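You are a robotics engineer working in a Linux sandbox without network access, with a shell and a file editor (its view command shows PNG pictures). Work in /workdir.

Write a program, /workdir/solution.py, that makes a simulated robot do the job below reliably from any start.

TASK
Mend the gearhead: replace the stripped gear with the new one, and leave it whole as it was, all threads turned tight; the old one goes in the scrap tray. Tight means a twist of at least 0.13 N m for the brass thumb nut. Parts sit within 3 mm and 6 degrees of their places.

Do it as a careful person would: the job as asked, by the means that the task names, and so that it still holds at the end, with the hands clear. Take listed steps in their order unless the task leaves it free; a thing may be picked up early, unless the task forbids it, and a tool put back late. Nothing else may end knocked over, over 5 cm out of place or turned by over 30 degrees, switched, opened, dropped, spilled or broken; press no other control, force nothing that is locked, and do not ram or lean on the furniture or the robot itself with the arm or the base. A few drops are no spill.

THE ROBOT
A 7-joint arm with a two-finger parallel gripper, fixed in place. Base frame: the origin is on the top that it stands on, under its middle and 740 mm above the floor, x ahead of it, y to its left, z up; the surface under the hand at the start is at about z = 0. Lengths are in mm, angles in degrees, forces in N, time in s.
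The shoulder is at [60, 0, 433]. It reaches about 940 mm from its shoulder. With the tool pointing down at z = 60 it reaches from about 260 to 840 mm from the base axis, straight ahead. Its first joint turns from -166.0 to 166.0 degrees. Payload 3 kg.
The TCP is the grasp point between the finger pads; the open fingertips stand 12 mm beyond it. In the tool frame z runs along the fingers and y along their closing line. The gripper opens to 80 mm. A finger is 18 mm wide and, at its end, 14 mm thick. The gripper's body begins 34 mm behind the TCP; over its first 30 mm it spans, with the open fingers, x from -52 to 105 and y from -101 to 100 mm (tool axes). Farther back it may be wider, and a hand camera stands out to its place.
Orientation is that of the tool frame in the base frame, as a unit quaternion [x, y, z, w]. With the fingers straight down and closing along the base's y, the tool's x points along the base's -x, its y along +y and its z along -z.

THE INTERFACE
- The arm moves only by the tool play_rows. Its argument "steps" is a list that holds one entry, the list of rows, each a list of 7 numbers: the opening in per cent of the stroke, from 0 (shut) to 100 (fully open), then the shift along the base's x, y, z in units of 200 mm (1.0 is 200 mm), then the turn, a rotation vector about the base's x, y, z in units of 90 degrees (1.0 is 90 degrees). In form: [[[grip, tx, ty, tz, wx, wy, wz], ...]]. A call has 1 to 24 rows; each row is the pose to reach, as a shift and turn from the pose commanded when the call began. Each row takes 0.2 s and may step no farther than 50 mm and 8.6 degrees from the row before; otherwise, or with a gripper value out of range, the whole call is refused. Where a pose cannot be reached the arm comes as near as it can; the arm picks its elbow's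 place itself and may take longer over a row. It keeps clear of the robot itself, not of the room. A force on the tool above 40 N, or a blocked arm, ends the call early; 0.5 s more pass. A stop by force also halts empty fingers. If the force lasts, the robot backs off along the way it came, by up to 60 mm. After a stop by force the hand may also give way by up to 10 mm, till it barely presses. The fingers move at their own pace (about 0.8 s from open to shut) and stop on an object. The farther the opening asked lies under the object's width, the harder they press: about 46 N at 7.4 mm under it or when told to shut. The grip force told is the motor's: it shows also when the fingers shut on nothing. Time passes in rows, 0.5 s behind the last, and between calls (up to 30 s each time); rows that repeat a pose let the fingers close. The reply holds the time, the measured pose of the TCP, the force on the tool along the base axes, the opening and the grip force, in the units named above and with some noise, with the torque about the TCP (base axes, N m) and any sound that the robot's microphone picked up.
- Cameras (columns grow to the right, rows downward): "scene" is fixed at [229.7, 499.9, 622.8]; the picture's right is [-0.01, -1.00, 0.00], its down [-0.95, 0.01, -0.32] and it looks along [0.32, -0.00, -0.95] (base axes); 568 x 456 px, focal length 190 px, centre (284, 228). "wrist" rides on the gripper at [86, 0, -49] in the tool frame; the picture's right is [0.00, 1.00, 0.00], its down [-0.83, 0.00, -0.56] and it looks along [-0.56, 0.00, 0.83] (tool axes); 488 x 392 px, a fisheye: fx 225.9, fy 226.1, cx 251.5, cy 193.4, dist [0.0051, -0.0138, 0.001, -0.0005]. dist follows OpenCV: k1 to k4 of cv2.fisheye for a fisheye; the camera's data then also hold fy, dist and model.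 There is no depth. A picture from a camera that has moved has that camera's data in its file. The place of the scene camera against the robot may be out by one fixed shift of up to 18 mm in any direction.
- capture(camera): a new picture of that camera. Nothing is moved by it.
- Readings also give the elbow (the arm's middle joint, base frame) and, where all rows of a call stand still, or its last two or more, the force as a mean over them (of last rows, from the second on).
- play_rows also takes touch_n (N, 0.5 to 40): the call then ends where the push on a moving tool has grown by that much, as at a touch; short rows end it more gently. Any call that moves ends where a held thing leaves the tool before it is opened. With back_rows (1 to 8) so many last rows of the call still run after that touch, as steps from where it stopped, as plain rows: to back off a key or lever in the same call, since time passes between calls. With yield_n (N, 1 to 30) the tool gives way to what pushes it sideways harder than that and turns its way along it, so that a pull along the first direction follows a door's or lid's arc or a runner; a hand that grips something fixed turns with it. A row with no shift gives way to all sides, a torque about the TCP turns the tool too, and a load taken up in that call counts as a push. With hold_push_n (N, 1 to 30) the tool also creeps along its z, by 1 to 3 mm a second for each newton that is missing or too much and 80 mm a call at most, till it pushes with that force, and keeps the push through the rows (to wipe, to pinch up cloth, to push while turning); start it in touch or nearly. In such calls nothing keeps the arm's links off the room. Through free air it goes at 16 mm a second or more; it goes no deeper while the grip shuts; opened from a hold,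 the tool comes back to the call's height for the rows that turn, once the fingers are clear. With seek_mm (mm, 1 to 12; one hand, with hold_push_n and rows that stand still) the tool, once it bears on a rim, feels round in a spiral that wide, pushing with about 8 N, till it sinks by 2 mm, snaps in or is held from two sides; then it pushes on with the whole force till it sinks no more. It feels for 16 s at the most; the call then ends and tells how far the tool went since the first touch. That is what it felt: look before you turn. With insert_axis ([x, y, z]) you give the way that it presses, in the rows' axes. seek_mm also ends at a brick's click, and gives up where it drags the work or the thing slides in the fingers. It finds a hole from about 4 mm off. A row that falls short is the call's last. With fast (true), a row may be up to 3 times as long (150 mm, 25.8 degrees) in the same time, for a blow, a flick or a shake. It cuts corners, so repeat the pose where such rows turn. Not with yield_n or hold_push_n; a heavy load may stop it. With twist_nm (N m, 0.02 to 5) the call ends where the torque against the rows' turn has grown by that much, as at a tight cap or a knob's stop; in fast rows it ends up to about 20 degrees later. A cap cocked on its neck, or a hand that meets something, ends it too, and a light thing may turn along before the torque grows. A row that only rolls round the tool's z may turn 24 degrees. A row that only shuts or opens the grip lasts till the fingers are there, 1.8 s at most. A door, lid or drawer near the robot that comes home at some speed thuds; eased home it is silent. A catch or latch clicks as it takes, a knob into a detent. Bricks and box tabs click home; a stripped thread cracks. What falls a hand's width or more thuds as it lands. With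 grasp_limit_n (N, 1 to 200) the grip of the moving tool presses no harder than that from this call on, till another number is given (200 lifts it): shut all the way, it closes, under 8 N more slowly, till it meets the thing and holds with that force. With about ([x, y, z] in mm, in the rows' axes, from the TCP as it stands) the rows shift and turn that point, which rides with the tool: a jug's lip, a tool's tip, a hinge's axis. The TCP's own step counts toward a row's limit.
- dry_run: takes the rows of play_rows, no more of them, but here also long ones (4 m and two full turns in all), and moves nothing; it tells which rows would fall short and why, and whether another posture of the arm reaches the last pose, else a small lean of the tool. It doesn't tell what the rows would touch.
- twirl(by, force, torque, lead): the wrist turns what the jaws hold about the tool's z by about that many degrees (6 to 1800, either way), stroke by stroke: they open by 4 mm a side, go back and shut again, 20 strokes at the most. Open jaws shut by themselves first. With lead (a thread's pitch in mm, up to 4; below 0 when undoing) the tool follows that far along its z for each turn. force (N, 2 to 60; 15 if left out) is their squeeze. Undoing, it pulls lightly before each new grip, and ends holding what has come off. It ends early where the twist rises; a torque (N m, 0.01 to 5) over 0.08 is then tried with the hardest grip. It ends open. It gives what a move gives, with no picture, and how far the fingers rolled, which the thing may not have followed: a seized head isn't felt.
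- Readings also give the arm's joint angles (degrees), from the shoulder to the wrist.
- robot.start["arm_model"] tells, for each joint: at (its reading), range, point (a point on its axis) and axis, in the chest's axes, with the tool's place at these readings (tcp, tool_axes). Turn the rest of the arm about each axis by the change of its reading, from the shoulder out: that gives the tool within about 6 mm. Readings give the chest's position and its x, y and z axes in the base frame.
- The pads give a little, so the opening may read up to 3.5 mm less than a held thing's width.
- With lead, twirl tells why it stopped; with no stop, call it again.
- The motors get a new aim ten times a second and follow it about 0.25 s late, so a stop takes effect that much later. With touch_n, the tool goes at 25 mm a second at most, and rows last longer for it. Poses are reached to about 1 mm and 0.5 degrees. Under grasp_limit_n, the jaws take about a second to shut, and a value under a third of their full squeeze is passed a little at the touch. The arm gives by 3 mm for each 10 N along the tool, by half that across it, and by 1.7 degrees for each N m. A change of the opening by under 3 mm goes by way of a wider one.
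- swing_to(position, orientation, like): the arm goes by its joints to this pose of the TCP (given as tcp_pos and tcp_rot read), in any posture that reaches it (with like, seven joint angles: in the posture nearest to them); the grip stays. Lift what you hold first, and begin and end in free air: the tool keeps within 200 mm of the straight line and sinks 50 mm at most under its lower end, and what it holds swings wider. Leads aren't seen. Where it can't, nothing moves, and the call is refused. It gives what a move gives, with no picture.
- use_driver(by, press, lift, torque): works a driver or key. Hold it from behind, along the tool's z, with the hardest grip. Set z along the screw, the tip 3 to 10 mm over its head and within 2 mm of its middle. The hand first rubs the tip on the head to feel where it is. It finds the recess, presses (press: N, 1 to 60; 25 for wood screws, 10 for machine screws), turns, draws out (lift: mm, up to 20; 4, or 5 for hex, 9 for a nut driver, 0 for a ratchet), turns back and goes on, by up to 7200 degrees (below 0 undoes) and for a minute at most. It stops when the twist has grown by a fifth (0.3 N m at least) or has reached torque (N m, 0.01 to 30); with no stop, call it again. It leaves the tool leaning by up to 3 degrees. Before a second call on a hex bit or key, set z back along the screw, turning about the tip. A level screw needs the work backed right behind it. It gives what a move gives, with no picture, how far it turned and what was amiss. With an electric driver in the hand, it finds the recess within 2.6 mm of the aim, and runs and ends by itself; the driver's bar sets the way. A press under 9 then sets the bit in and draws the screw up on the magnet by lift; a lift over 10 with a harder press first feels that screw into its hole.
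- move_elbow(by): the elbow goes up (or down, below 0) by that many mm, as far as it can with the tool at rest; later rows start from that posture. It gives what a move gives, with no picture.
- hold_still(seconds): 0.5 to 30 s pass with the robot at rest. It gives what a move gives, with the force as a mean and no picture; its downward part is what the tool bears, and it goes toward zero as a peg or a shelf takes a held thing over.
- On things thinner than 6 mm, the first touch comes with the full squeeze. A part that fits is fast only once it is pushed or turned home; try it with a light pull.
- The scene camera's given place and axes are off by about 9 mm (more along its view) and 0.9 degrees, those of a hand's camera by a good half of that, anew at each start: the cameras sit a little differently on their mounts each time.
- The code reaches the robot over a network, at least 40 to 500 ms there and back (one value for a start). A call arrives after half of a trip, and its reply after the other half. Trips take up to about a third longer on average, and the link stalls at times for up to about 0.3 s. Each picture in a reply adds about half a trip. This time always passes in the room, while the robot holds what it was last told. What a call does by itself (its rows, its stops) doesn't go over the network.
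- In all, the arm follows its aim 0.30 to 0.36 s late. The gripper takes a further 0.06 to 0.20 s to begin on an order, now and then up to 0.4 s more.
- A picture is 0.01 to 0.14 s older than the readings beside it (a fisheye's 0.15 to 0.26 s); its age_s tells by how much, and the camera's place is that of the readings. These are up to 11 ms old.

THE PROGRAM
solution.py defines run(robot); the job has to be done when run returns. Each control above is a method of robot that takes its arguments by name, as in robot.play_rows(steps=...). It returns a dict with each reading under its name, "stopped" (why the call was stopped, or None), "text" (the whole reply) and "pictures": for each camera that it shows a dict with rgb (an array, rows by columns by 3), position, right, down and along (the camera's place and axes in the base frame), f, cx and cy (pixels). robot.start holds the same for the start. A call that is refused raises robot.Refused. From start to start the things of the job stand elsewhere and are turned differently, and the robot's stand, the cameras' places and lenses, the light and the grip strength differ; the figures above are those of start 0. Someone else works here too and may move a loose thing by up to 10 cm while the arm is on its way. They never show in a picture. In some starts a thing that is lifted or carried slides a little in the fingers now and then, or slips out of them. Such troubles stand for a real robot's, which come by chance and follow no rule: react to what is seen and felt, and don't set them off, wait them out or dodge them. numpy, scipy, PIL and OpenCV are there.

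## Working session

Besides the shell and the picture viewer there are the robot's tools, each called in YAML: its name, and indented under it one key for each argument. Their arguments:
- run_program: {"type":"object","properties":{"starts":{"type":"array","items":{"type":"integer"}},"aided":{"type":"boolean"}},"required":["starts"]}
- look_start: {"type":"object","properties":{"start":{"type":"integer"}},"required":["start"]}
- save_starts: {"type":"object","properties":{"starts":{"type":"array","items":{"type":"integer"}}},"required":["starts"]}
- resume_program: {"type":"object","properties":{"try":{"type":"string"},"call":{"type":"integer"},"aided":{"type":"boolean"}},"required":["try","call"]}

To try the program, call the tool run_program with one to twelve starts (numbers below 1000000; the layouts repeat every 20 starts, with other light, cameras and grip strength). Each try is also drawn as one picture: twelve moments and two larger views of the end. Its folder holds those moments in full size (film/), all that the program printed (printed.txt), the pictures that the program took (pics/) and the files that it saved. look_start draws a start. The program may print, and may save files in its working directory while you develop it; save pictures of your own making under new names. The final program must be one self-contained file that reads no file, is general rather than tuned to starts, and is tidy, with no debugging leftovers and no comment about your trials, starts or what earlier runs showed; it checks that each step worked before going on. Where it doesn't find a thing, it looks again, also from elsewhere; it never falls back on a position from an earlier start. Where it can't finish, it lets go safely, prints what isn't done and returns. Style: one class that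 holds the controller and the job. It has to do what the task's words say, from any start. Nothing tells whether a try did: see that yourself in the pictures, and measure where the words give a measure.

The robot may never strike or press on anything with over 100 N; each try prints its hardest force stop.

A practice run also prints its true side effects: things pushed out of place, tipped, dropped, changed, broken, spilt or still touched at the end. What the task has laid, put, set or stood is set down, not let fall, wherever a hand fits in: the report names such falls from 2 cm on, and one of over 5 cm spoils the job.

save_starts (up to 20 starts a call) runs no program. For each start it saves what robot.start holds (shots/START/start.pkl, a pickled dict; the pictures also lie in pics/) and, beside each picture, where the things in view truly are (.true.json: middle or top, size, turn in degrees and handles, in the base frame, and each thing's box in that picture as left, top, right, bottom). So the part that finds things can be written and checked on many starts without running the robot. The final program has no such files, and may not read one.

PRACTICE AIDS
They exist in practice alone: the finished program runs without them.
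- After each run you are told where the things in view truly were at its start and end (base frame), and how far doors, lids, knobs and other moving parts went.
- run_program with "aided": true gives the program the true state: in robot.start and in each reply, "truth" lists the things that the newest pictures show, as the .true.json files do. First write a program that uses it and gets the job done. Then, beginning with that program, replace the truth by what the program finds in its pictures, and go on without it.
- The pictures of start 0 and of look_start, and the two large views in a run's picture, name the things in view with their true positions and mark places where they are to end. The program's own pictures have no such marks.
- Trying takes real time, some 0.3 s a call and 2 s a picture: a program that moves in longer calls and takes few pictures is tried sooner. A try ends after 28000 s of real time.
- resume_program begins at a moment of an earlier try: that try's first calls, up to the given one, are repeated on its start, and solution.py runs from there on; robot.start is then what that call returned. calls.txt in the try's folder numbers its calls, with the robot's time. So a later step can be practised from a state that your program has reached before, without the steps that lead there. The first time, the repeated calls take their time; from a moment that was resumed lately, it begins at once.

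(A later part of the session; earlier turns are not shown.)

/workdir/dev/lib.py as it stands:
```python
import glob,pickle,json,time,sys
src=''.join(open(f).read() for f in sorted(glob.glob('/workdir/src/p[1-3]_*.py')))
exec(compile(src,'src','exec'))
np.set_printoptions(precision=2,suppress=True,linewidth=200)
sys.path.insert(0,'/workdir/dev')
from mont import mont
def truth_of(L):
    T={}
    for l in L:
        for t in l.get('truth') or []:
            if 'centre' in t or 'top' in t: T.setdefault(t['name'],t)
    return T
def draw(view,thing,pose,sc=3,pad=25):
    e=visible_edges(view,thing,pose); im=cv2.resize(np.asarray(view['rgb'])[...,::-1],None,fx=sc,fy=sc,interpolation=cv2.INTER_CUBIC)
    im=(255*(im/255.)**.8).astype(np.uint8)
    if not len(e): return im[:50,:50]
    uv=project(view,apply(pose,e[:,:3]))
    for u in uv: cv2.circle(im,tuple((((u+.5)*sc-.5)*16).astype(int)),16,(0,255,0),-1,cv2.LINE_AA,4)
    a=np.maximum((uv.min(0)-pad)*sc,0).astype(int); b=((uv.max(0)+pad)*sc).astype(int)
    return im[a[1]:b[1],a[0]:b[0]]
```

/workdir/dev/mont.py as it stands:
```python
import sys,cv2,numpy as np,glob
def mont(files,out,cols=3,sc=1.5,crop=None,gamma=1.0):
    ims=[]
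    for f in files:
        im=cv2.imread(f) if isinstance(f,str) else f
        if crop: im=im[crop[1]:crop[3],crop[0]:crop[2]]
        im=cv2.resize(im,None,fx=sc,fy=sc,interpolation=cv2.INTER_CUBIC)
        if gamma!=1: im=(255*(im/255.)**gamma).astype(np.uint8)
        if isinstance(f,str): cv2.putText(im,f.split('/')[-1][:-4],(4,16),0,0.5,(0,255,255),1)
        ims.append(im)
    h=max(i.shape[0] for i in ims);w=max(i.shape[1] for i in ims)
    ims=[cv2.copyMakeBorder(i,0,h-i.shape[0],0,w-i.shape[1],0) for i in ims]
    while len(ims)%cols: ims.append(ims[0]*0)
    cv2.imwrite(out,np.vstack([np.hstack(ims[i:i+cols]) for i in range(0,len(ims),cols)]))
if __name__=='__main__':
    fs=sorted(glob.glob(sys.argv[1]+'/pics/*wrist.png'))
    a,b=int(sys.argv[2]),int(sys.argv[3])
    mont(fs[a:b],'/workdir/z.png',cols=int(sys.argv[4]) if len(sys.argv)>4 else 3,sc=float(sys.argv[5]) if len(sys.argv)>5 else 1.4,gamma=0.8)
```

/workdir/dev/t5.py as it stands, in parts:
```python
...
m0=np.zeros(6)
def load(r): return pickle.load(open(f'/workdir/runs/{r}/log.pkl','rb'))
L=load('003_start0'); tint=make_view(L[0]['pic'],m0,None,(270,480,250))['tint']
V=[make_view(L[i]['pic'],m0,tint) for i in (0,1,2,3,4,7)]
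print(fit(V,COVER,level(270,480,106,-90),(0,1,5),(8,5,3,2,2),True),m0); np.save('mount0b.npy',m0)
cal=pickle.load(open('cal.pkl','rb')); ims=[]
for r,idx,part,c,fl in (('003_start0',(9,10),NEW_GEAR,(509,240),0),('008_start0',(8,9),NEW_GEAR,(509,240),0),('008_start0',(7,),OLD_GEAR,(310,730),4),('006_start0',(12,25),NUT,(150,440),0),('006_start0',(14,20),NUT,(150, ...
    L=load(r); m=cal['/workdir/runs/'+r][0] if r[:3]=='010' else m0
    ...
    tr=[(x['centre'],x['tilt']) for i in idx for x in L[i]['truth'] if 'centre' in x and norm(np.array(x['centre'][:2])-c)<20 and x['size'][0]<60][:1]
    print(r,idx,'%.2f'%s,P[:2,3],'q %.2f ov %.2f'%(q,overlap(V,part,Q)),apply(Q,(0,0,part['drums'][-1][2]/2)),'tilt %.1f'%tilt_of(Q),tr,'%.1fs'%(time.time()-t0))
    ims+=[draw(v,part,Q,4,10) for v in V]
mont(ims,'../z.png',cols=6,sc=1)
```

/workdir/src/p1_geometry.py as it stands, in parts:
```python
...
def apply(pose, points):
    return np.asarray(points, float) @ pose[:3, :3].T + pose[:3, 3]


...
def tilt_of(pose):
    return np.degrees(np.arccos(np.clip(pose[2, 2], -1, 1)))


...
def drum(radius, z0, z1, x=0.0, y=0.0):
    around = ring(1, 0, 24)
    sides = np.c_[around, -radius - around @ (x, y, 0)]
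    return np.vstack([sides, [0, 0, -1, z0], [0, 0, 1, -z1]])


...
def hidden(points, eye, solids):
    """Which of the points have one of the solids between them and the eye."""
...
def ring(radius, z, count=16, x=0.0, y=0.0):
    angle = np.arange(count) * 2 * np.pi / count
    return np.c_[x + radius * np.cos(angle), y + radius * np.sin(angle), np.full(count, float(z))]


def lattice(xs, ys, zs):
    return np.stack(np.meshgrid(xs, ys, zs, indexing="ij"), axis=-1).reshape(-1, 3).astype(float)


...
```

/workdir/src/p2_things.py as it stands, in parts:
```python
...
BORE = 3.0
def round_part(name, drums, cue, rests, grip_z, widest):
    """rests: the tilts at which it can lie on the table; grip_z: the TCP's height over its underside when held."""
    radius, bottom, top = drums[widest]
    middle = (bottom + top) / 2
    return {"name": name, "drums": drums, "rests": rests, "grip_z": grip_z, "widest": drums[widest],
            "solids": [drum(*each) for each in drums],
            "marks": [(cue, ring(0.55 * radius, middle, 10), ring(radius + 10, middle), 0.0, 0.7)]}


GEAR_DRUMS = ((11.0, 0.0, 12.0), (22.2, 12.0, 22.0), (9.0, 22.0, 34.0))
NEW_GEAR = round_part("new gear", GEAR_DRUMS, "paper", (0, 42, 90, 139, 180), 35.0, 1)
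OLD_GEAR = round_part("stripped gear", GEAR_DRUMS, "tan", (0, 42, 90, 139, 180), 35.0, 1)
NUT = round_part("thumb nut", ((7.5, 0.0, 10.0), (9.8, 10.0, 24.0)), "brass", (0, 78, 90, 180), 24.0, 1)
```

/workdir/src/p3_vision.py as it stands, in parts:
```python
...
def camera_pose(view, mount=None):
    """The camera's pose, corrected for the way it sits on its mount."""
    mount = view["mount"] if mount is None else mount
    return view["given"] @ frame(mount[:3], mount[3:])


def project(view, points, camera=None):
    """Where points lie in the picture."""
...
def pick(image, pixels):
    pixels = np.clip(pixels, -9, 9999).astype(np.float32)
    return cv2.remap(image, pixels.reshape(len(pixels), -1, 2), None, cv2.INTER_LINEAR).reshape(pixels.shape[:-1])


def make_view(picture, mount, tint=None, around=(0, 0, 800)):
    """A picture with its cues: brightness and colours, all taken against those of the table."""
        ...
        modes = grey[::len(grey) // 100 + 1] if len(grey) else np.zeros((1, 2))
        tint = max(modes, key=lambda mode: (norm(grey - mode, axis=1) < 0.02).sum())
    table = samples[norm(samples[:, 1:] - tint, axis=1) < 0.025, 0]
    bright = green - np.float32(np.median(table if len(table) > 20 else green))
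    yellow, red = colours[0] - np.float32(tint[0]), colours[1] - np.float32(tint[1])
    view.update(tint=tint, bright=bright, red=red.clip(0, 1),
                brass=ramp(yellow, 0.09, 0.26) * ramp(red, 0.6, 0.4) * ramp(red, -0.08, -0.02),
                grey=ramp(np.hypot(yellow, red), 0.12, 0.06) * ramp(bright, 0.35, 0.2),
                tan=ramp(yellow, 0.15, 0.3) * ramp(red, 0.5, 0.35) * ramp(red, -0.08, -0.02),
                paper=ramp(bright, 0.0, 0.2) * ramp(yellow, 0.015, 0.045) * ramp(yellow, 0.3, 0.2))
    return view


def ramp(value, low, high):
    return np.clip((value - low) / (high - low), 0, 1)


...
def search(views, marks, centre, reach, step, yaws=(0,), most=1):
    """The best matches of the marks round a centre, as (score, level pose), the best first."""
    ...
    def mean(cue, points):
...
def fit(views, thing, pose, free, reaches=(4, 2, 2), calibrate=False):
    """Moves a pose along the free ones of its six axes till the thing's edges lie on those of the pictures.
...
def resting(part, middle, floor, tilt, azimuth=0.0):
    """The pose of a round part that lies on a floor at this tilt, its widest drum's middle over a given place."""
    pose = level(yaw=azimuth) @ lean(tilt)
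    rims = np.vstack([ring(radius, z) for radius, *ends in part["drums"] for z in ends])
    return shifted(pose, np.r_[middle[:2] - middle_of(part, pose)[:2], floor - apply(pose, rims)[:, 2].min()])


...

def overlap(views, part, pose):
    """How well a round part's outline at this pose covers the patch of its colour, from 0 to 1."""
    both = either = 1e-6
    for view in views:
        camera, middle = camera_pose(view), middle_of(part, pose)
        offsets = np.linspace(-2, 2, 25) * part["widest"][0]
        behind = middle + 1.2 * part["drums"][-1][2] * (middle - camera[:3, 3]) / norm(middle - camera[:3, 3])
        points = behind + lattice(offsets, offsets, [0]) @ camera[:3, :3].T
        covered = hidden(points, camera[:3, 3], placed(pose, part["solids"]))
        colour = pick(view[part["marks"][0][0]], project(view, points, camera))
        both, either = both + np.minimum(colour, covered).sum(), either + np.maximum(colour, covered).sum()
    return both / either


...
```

View /workdir/z.png

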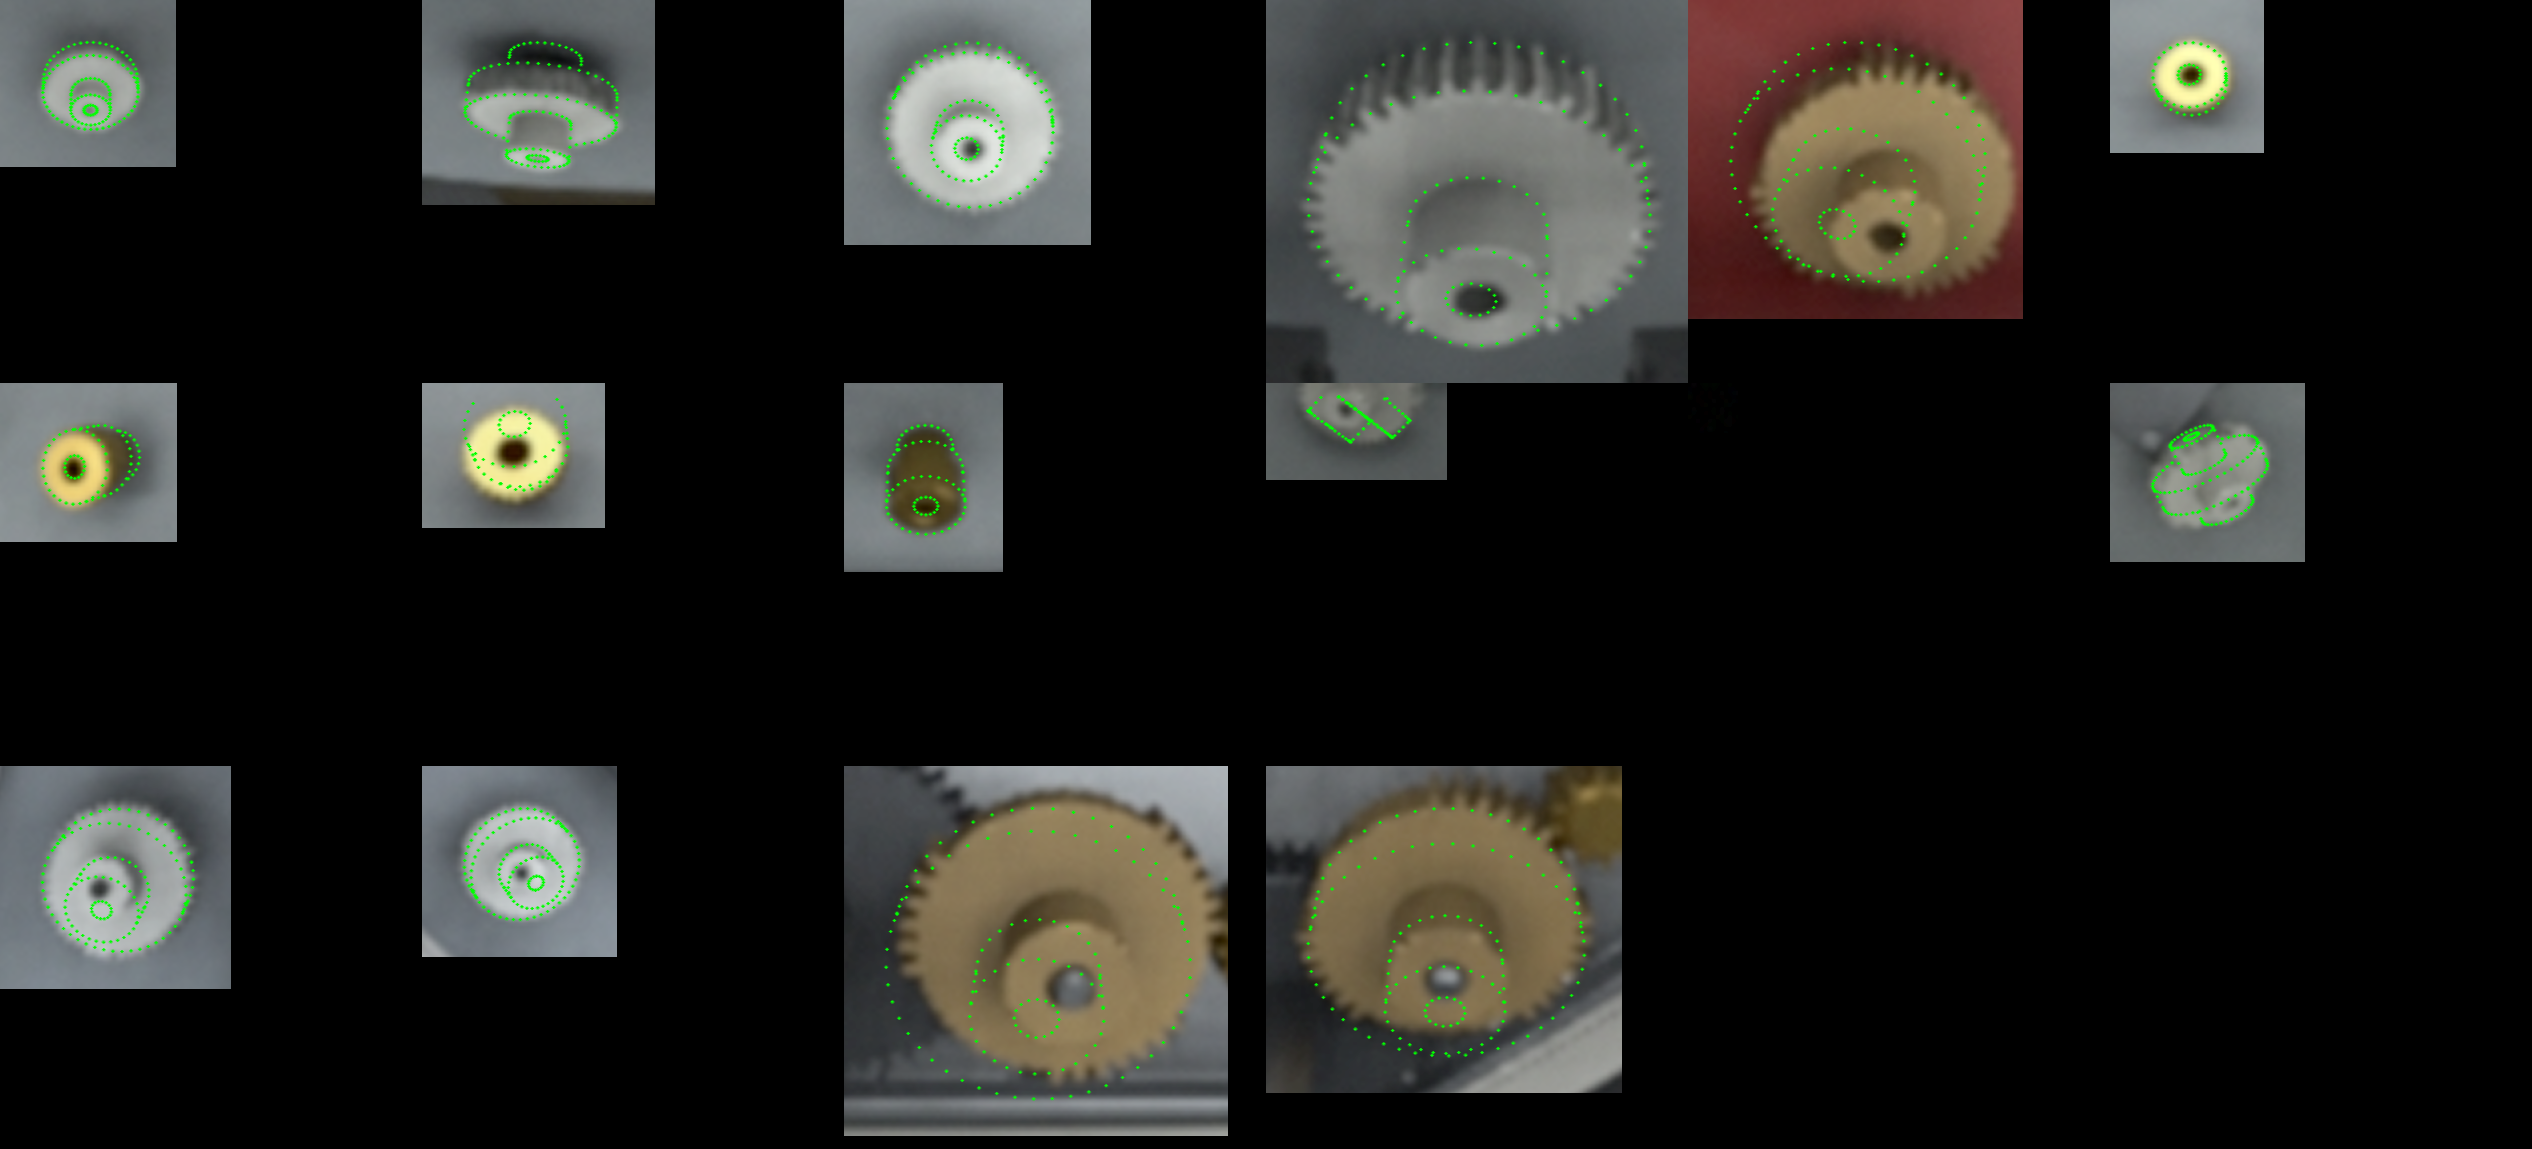

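```bash
cd /workdir && python3 - <<'E'
p='src/p3_vision.py'; s=open(p).read()
s=s.replace('''                paper=ramp(''','''                cream=ramp(yellow + red / 2, 0.015, 0.075) * ramp(yellow, 0.3, 0.2) * ramp(red, -0.03, 0.0),
                paper=ramp(''')
open(p,'w').write(s)
E
cd dev; cat > t6.py <<'E'
from lib import *
m0=np.load('mount0b.npy')
def load(r): return pickle.load(open(f'/workdir/runs/{r}/log.pkl','rb'))
L=load('003_start0'); tint=make_view(L[0]['pic'],m0,None,(270,480,250))['tint']
cal=pickle.load(open('cal.pkl','rb')); ims=[];i2=[]
for r,i,c,cue in (('008_start0',9,(509,240,17),'cream'),('008_start0',11,(509,240,85),'cream'),('008_start0',12,(270,494,160),'cream'),('010_start26',9,(399,318,18),'cream'),('010_start26',2,(399,318,18),'cream'),('009_start0',11,(297,536,170),'brass'),('008_start0',4,(301,479,200),'tan')):
    L=load(r); m=cal['/workdir/runs/'+r][0] if r[:3]=='010' else m0
    t=make_view(L[2]['pic'],m,None,(*c[:2],250))['tint'] if r[:3]=='010' else tint
    v=make_view(L[i]['pic'],m,t); u=project(v,np.array(c,float)).astype(int); h=int(45*226/norm(camera_pose(v)[:3,3]-c))
    cr=lambda a: cv2.resize(a[max(u[1]-h,0):u[1]+h,max(u[0]-h,0):u[0]+h],(220,220),interpolation=cv2.INTER_LINEAR)
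    ims.append(cr(v['rgb'][...,::-1].copy())); i2.append(cr((255*v[cue]).astype(np.uint8))[...,None].repeat(3,2))
mont(ims+i2,'../z.png',cols=7,sc=1)
E
python3 t6.py
```

```text
(no output)
```

View /workdir/z.png

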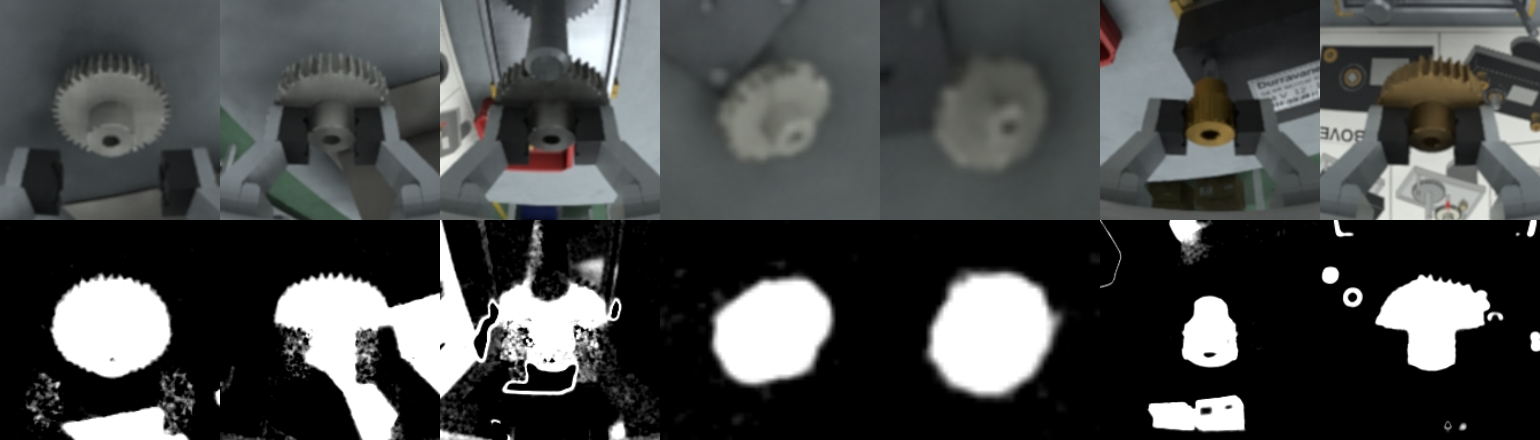

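```bash
cd /workdir && python3 - <<'E'
p='src/p3_vision.py'; s=open(p).read()
s=s.replace("cream=ramp(yellow + red / 2, 0.015, 0.075) * ramp(yellow, 0.3, 0.2) * ramp(red, -0.03, 0.0),","cream=ramp(yellow + red / 2, 0.015, 0.1) * ramp(yellow, 0.3, 0.2) * ramp(red, -0.03, 0.0),")
s=s.replace('''                tan=ramp(yellow, 0.15, 0.3) * ramp(red, 0.5, 0.35) * ramp(red, -0.08, -0.02),
''','')
a=s.index("def overlap(")
s=s[:a]+'''def patch(view, part, middle, spare):
    """The lines of sight round a place, with the part's hue and the brightness that the picture has on them."""
    camera = camera_pose(view)
    eye = camera[:3, 3]
    sight = (middle - eye) / norm(middle - eye)
    right = np.cross(camera[:3, 1], sight)
    right /= norm(right)
    offsets = np.linspace(-1, 1, 64) * (part["size"] + spare)
    points = lattice(offsets, offsets, [0])
    points = middle + points[norm(points, axis=1) <= offsets[-1]] @ np.array([right, np.cross(sight, right), sight])
    pixels = project(view, points, camera)
    shown = (pick(view["inside"], pixels) > 0.9) & ~hidden(points, eye, view["blockers"])
    return eye, (points - eye)[shown], pick(view[part["hue"]], pixels)[shown], pick(view["bright"], pixels)[shown]


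def faces(part, pose, eye, rays):
    """Which face of a round part each ray meets: 0 none, 1 the bore, then an end and a side for each drum."""
    (ex, ey, ez), (dx, dy, dz) = apply(inv(pose), eye), (rays @ pose[:3, :3] + 1e-9).T
    flat, dot = dx * dx + dy * dy, ex * dx + ey * dy
    nearest, face = np.full(len(rays), np.inf), np.zeros(len(rays), int)
    for index, (radius, bottom, top) in enumerate(part["drums"]):
        half = np.sqrt((dot * dot - flat * (ex * ex + ey * ey - radius ** 2)).clip(min=0))
        ends = (bottom - ez) / dz, (top - ez) / dz
        end, side = np.minimum(*ends), (-dot - half) / flat
        enter = np.maximum(end, side)
        hit = (enter < np.minimum(np.maximum(*ends), (half - dot) / flat)) & (enter < nearest)
        bore = np.hypot(ex + enter * dx, ey + enter * dy) < BORE
        nearest[hit], face[hit] = enter[hit], np.where(bore, 1, 2 + 2 * index + (side > end))[hit]
    return face


def likeness(patches, part, pose):
    """How much of the patches' hue and shading a round part at this pose accounts for, from 0 to 1."""
    total = 0.0
    for eye, rays, hue, bright in patches:
        face = faces(part, pose, eye, rays)
        if 0 < np.count_nonzero(face) < len(face):
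            outline = (face > 0) - np.mean(face > 0)
            total += 2 * max(outline @ hue, 0) ** 2 / (outline @ outline * (hue.var() + 0.002) * len(hue))
            shade = np.bincount(face, bright - bright.mean()) ** 2 / np.maximum(np.bincount(face), 1)
            total += shade.sum() / ((bright.var() + 0.001) * len(bright))
    return total / (3 * len(patches))


def climb(merit, values, steps, halvings):
    """Pattern search. Gives the greatest merit found and its values."""
    values, steps = np.array(values, float), np.diag(np.array(steps, float))
    best = merit(values)
    for _ in range(halvings + 1):
        for _ in range(12):
            before = best
            for step in (*steps, *-steps):
                trial = merit(values + step)
                if trial > best:
                    best, values = trial, values + step
            if best == before:
                break
        steps = steps / 2
    return best, values


def measure_part(views, part, middle, floor):
    """Tries each way in which a round part can lie near this place. Gives the best one's likeness and pose."""
    def merit(values):
        x, y, tilt, azimuth = values
        return likeness(patches, part, resting(part, np.array([x, y]), floor, tilt, azimuth))

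    middle = np.r_[middle[:2], floor + np.mean(part["widest"][1:])]
    patches = [patch(view, part, middle, 14) for view in views]
    _, middle[:2] = climb(lambda place: merit((*place, 0, 0)), middle[:2], (4, 4), 1)
    patches = [patch(view, part, middle, 7) for view in views]
    results = []
    for tilt in part["rests"]:
        if tilt % 180 == 0:
            score, place = climb(lambda place: merit((*place, tilt, 0)), middle[:2], (2, 2), 3)
            results.append((score + 0.015 * (tilt == 0), (*place, tilt, 0)))
            continue
        rough = [climb(lambda place: merit((*place, tilt, azimuth)), middle[:2], (2, 2), 0) + (azimuth,)
                 for azimuth in range(0, 360, 30)]
        for _, place, azimuth in sorted(rough, key=lambda each: -each[0])[:2]:
            score, (x, y, azimuth) = climb(lambda values: merit((*values[:2], tilt, values[2])),
                                           (*place, azimuth), (1, 1, 10), 2)
            results.append((score, (x, y, tilt, azimuth)))
    score, (x, y, tilt, azimuth) = max(results)
    DBG[:] = sorted([(round(a, 3), b[2]) for a, b in results])[::-1][:4]
    return score, resting(part, np.array([x, y]), floor, tilt, azimuth)
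'''
open(p,'w').write(s)
p='src/p2_things.py'; s=open(p).read()
s=s.replace('''            "solids": [drum(*each) for each in drums],
''','''            "hue": cue, "size": np.hypot(radius, 9), "solids": [drum(*each) for each in drums],
''')
s=s.replace('GEAR_DRUMS, "paper"','GEAR_DRUMS, "cream"').replace('GEAR_DRUMS, "tan"','GEAR_DRUMS, "brass"').replace("ring(0.55 * radius, middle, 10), ring(radius + 10, middle), 0.0, 0.7)","ring(0.75 * radius, middle, 12), ring(1.2 * radius + 5, middle), 0.0, 1.0)")
open(p,'w').write(s)
p='dev/lib.py'; s=open(p).read(); s+="DBG=[]\n"; open(p,'w').write(s)
p='dev/t5.py'; s=open(p).read()
s=s.replace("'q %.2f ov %.2f'%(q,overlap(V,part,Q))","'q %.2f'%q,[(float(a),b) for a,b in DBG],fit(V,part,Q,(0,1),(2,2))[1][:2,3] if tilt_of(Q)<1 else ''").replace("(3,6,9)","(2,9)").replace("draw(v,part,Q,4,10)","cv2.resize(draw(v,part,Q,4,10),(260,260))")
open(p,'w').write(s)
E
cd dev; python3 t5.py | tail -8
```

```text
003_start0 (9, 10) 0.90 [507.5 241.5] q 0.75 [(0.751, 0), (0.739, 180), (0.602, 139), (0.587, 139)] [507.02 240.45] [508.  240.5  17. ] tilt 0.0 [([509.0, 240.0, 17.0], 0)] 2.5s
008_start0 (8, 9) 0.90 [509. 240.] q 0.88 [(0.878, 0), (0.854, 180), (0.741, 139), (0.741, 139)] [508.36 239.41] [508.25 239.5   17.  ] tilt 0.0 [([509.0, 240.0, 17.0], 0)] 2.4s
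008_start0 (7,) 0.91 [313.  725.5] q 0.83 [(0.834, 0), (0.819, 180), (0.808, 90), (0.793, 90)] [310.99 729.66] [312.   729.25  21.  ] tilt 0.0 [([312.0, 729.0, 21.0], 0)] 1.1s
006_start0 (12, 25) 0.90 [150. 440.] q 0.76 [(0.76, 0), (0.636, 180), (0.565, 78), (0.559, 90)] [149.22 439.82] [149.75 440.    12.  ] tilt 0.0 [([150.0, 440.0, 12.0], 0)] 1.9s
006_start0 (14, 20) 0.88 [151.5 438.5] q 0.82 [(0.821, 0), (0.675, 180), (0.634, 78), (0.612, 90)] [148.59 440.66] [149.  440.5  12. ] tilt 0.0 [([150.0, 440.0, 12.0], 0)] 1.6s
010_start26 (2, 9) 0.90 [400.5 316.5] q 0.78 [(0.776, 42), (0.776, 42), (0.773, 139), (0.773, 139)]  [398.5  317.25  19.99] tilt 42.0 [([399.0, 318.0, 18.0], 42)] 2.2s
010_start1 (6, 9) 0.91 [378.  391.5] q 0.85 [(0.852, 0), (0.835, 180), (0.818, 42), (0.818, 42)] [378.11 393.01] [378.25 393.    17.  ] tilt 0.0 [([378.0, 393.0, 17.0], 0)] 1.8s
006_start0 (22, 25) 0.89 [270.  488.5] q 0.53 [(0.529, 0), (0.513, 180), (0.449, 139), (0.447, 139)] [270.3  493.85] [270.25 494.   115.  ] tilt 0.0 [([270.0, 493.0, 115.0], 0)] 1.7s
```

View /workdir/z.png

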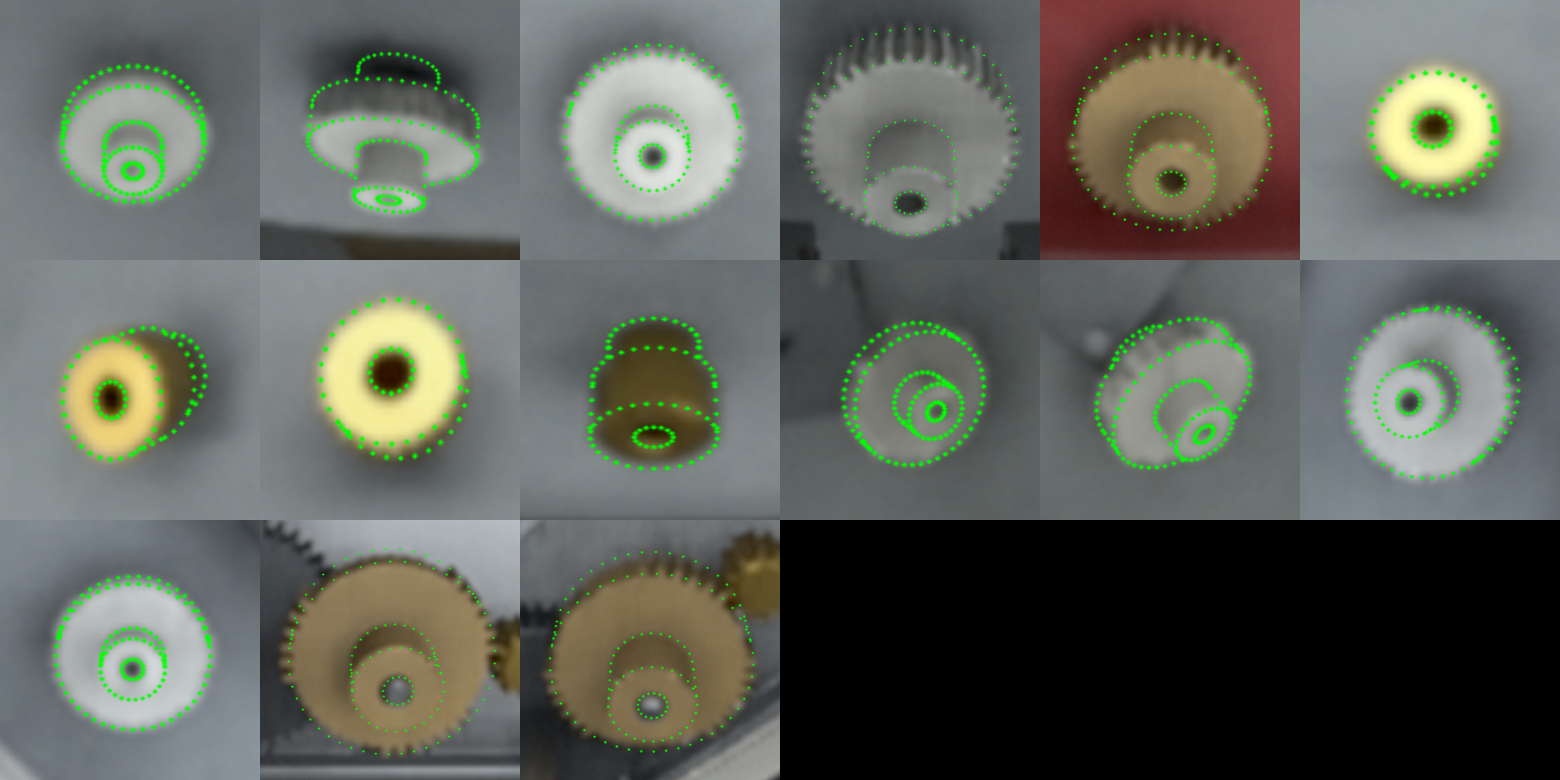

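```bash
cd /workdir && cat dev/e7.py | head -70; grep -n "stop\|twist\|touch" runs/009_start0/printed.txt | cut -c1-260 | head -20; tail -5 runs/009_start0/calls.txt | cut -c1-300
```

```text
def run(robot):
    d=Dev(robot); d.grip=0
    for yaw in (270,276,263):
        d.go([270,493,152],down(yaw),hold=1)
        d.go([270,493,130],touch_n=3,step=2); d.tr('new','steel')
        for a in (6,6,6,-8,-8,-8,-8,8,8):
            o=d.rows([[None,0,0,0,a*k/3] for k in (1,2,3)],hold_push_n=4,tag='mesh')
            if o['tcp_pos'][2]<134: break
        print(o['text'].split('chest axes')[1])
        d.tr('new','steel')
    o=d.rows([[None,0,0,0,0]]*6,hold_push_n=6,tag='seat'); d.tr('new','steel')
    d.go(w=30,hold=2); d.go(d.p+[0,0,30],step=10); d.go([270,493,230]); 
    d.go([300,480,200],down(180),hold=2); o=d.tr('new','steel','cover')
    d.go([50.5,440.2,230],w=50); d.go([50.5,440.2,80]); d.fine([51.5,440.3,49.2])
    d.go(w=0,hold=3,grasp_limit_n=200)
    d.go([51,440,245],step=20)
    d.go([270,456.5,245],step=20); d.fine([270,456.5,210]); d.tr('steel','cover')
    d.go(d.p-[0,0,60],touch_n=4,step=2); d.tr('steel','cover')
    if d.last['tcp_pos'][2]>157:
        o=d.rows([[None,0,0,0,0]]*3,hold_push_n=10,seek_mm=4,tag='seek'); print(o['text']); d.tr('steel','cover')
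        d.go([*d.p[:2],150],touch_n=4,step=2); d.tr('steel','cover')
    d.go(w=50,hold=2); d.go(d.p+[0,0,40],step=10); d.go([270,456,230],hold=2); d.tr('steel','cover','case')
    for n,park in (([297,536],[150,500]),([243,424],[149.5,440])):
        d.go([*park,230],down(180),w=34); d.go([*park,50]); d.fine([*park,23])
        d.go(w=0,hold=3,grasp_limit_n=25)
        d.go([*park,230]); d.go([*n,230],down(400-60)); d.fine([*n,182]); d.tr('nut')
        d.go(d.p-[0,0,16],touch_n=3,step=2); d.tr('nut')
        n=np.array(n,float); z=d.last['tcp_pos'][2]
        for i in range(12):
            dz=-0.55
            d.grip=0
            o=d.rows([[None,0,0,0,0]]+[[None,0,0,dz*k/10-(1 if i<2 else 0),-20*k] for k in range(1,11)],twist_nm=0.1,tag='in')
            if o['stopped']: print(o['text']); break
            z+=dz
            d.rows([[29,0,0,0,0]]+[[29,*((np.array([*n,z])-d.p)*k/10),20*k] for k in range(1,11)],tag='back')
            if i in (0,1,2,8): d.tr('nut')
        d.tr('nut')
        d.note(robot.hold_still(seconds=1))
        if n[0]>280:
          for i in range(14):
            o=d.rows([[None,0,0,0,-3]]*4,grasp_limit_n=200,tag='tight')
            if o['torque'][2]>0.3: break
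        else:
            o=d.note(robot.twirl(by=180,force=25,torque=0.2,lead=1.0),'twirl'); print(o['text']); d.sync()
        d.tr('nut')
        d.go(w=30,hold=2); d.go([*n,230])
2:go t 354.7 rt 8 [270.4, 494.2, 132.9] yaw -89.8 lean 0.1 -0.1 F [0.2, 0.0, 0.1] T [0.02, 0.01, 0.01] w 16.4 21.7 j3,7 2.1 -20.8 stopped in row 11: the force on the tool changed by as much as was asked; the commanded pose now lies on the r 
8:go t 360.1 rt 20 [269.9, 493.8, 143.4] yaw -83.7 lean -0.2 0.1 F [0.0, 1.3, -1.6] T [0.01, 0.0, 0.0] w 16.4 21.9 j3,7 4.2 -26.3 stopped in row 6: the force on the tool changed by as much as was asked; the commanded pose now lies on the ro 
17:go t 369.7 rt 40 [270.2, 493.5, 150.7] yaw -96.6 lean 0.1 0.2 F [1.3, 4.4, -1.4] T [0.06, -0.03, 0.01] w 16.4 22.0 j3,7 2.1 -14.5 stopped in row 3: the force on the tool changed by as much as was asked; the commanded pose now lies on the ro 
50:go t 425.1 rt 118 [269.2, 456.9, 154.5] yaw 180.0 lean -0.1 -0.2 F [0.7, -0.9, -2.3] T [-0.01, -0.02, 0.01] w 31.7 46.0 j3,7 -9.2 57.9 stopped in row 6: the force on the tool changed by as much as was asked; the commanded pose now lies on the ro 
68:go t 456.4 rt 156 [296.6, 536.5, 174.6] yaw -19.9 lean 0.2 -0.4 F [1.1, -0.8, 0.3] T [-0.02, -0.02, -0.02] w 18.6 22.3 j3,7 10.6 -86.5 stopped in row 6: the force on the tool changed by as much as was asked; the commanded pose now lies on the ro 
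129:go t 613.5 rt 493 [243.2, 424.2, 174.8] yaw -20.0 lean 0.0 -0.0 F [-0.2, 0.0, -0.2] T [0.0, 0.0, -0.02] w 19.0 23.1 j3,7 4.4 -90.8 stopped in row 6: the force on the tool changed by as much as was asked; the commanded pose now lies on the ro 
157:in t 705.3 rt 792 [243.2, 425.7, 169.1] yaw -118.8 lean 0.2 -0.0 F [-0.9, -3.0, 1.5] T [-0.05, 0.03, 0.08] w 18.8 23.3 j3,7 -3.3 3.8 stopped in row 8: the torque grew by the amount asked; the commanded pose is now the measured one 
170:stopped in row 8: the torque grew by the amount asked; the commanded pose is now the measured one
173:twirl t 720.4 rt 842 [243.5, 425.6, 168.9] yaw -130.5 lean 0.3 0.2 F [-0.07, 0.06, -0.02] T [0.01, 0.02, 0.04] w 30.0 0.1 j3,7 -4.4 14.6 the twist at the wrist rose to the torque asked for 
188:stopped: the twist at the wrist rose to the torque asked for
320 707.5 s hold_still
321 720.4 s twirl
322 720.6 s capture
323 722.3 s play_rows
324 723.6 s play_rows
```

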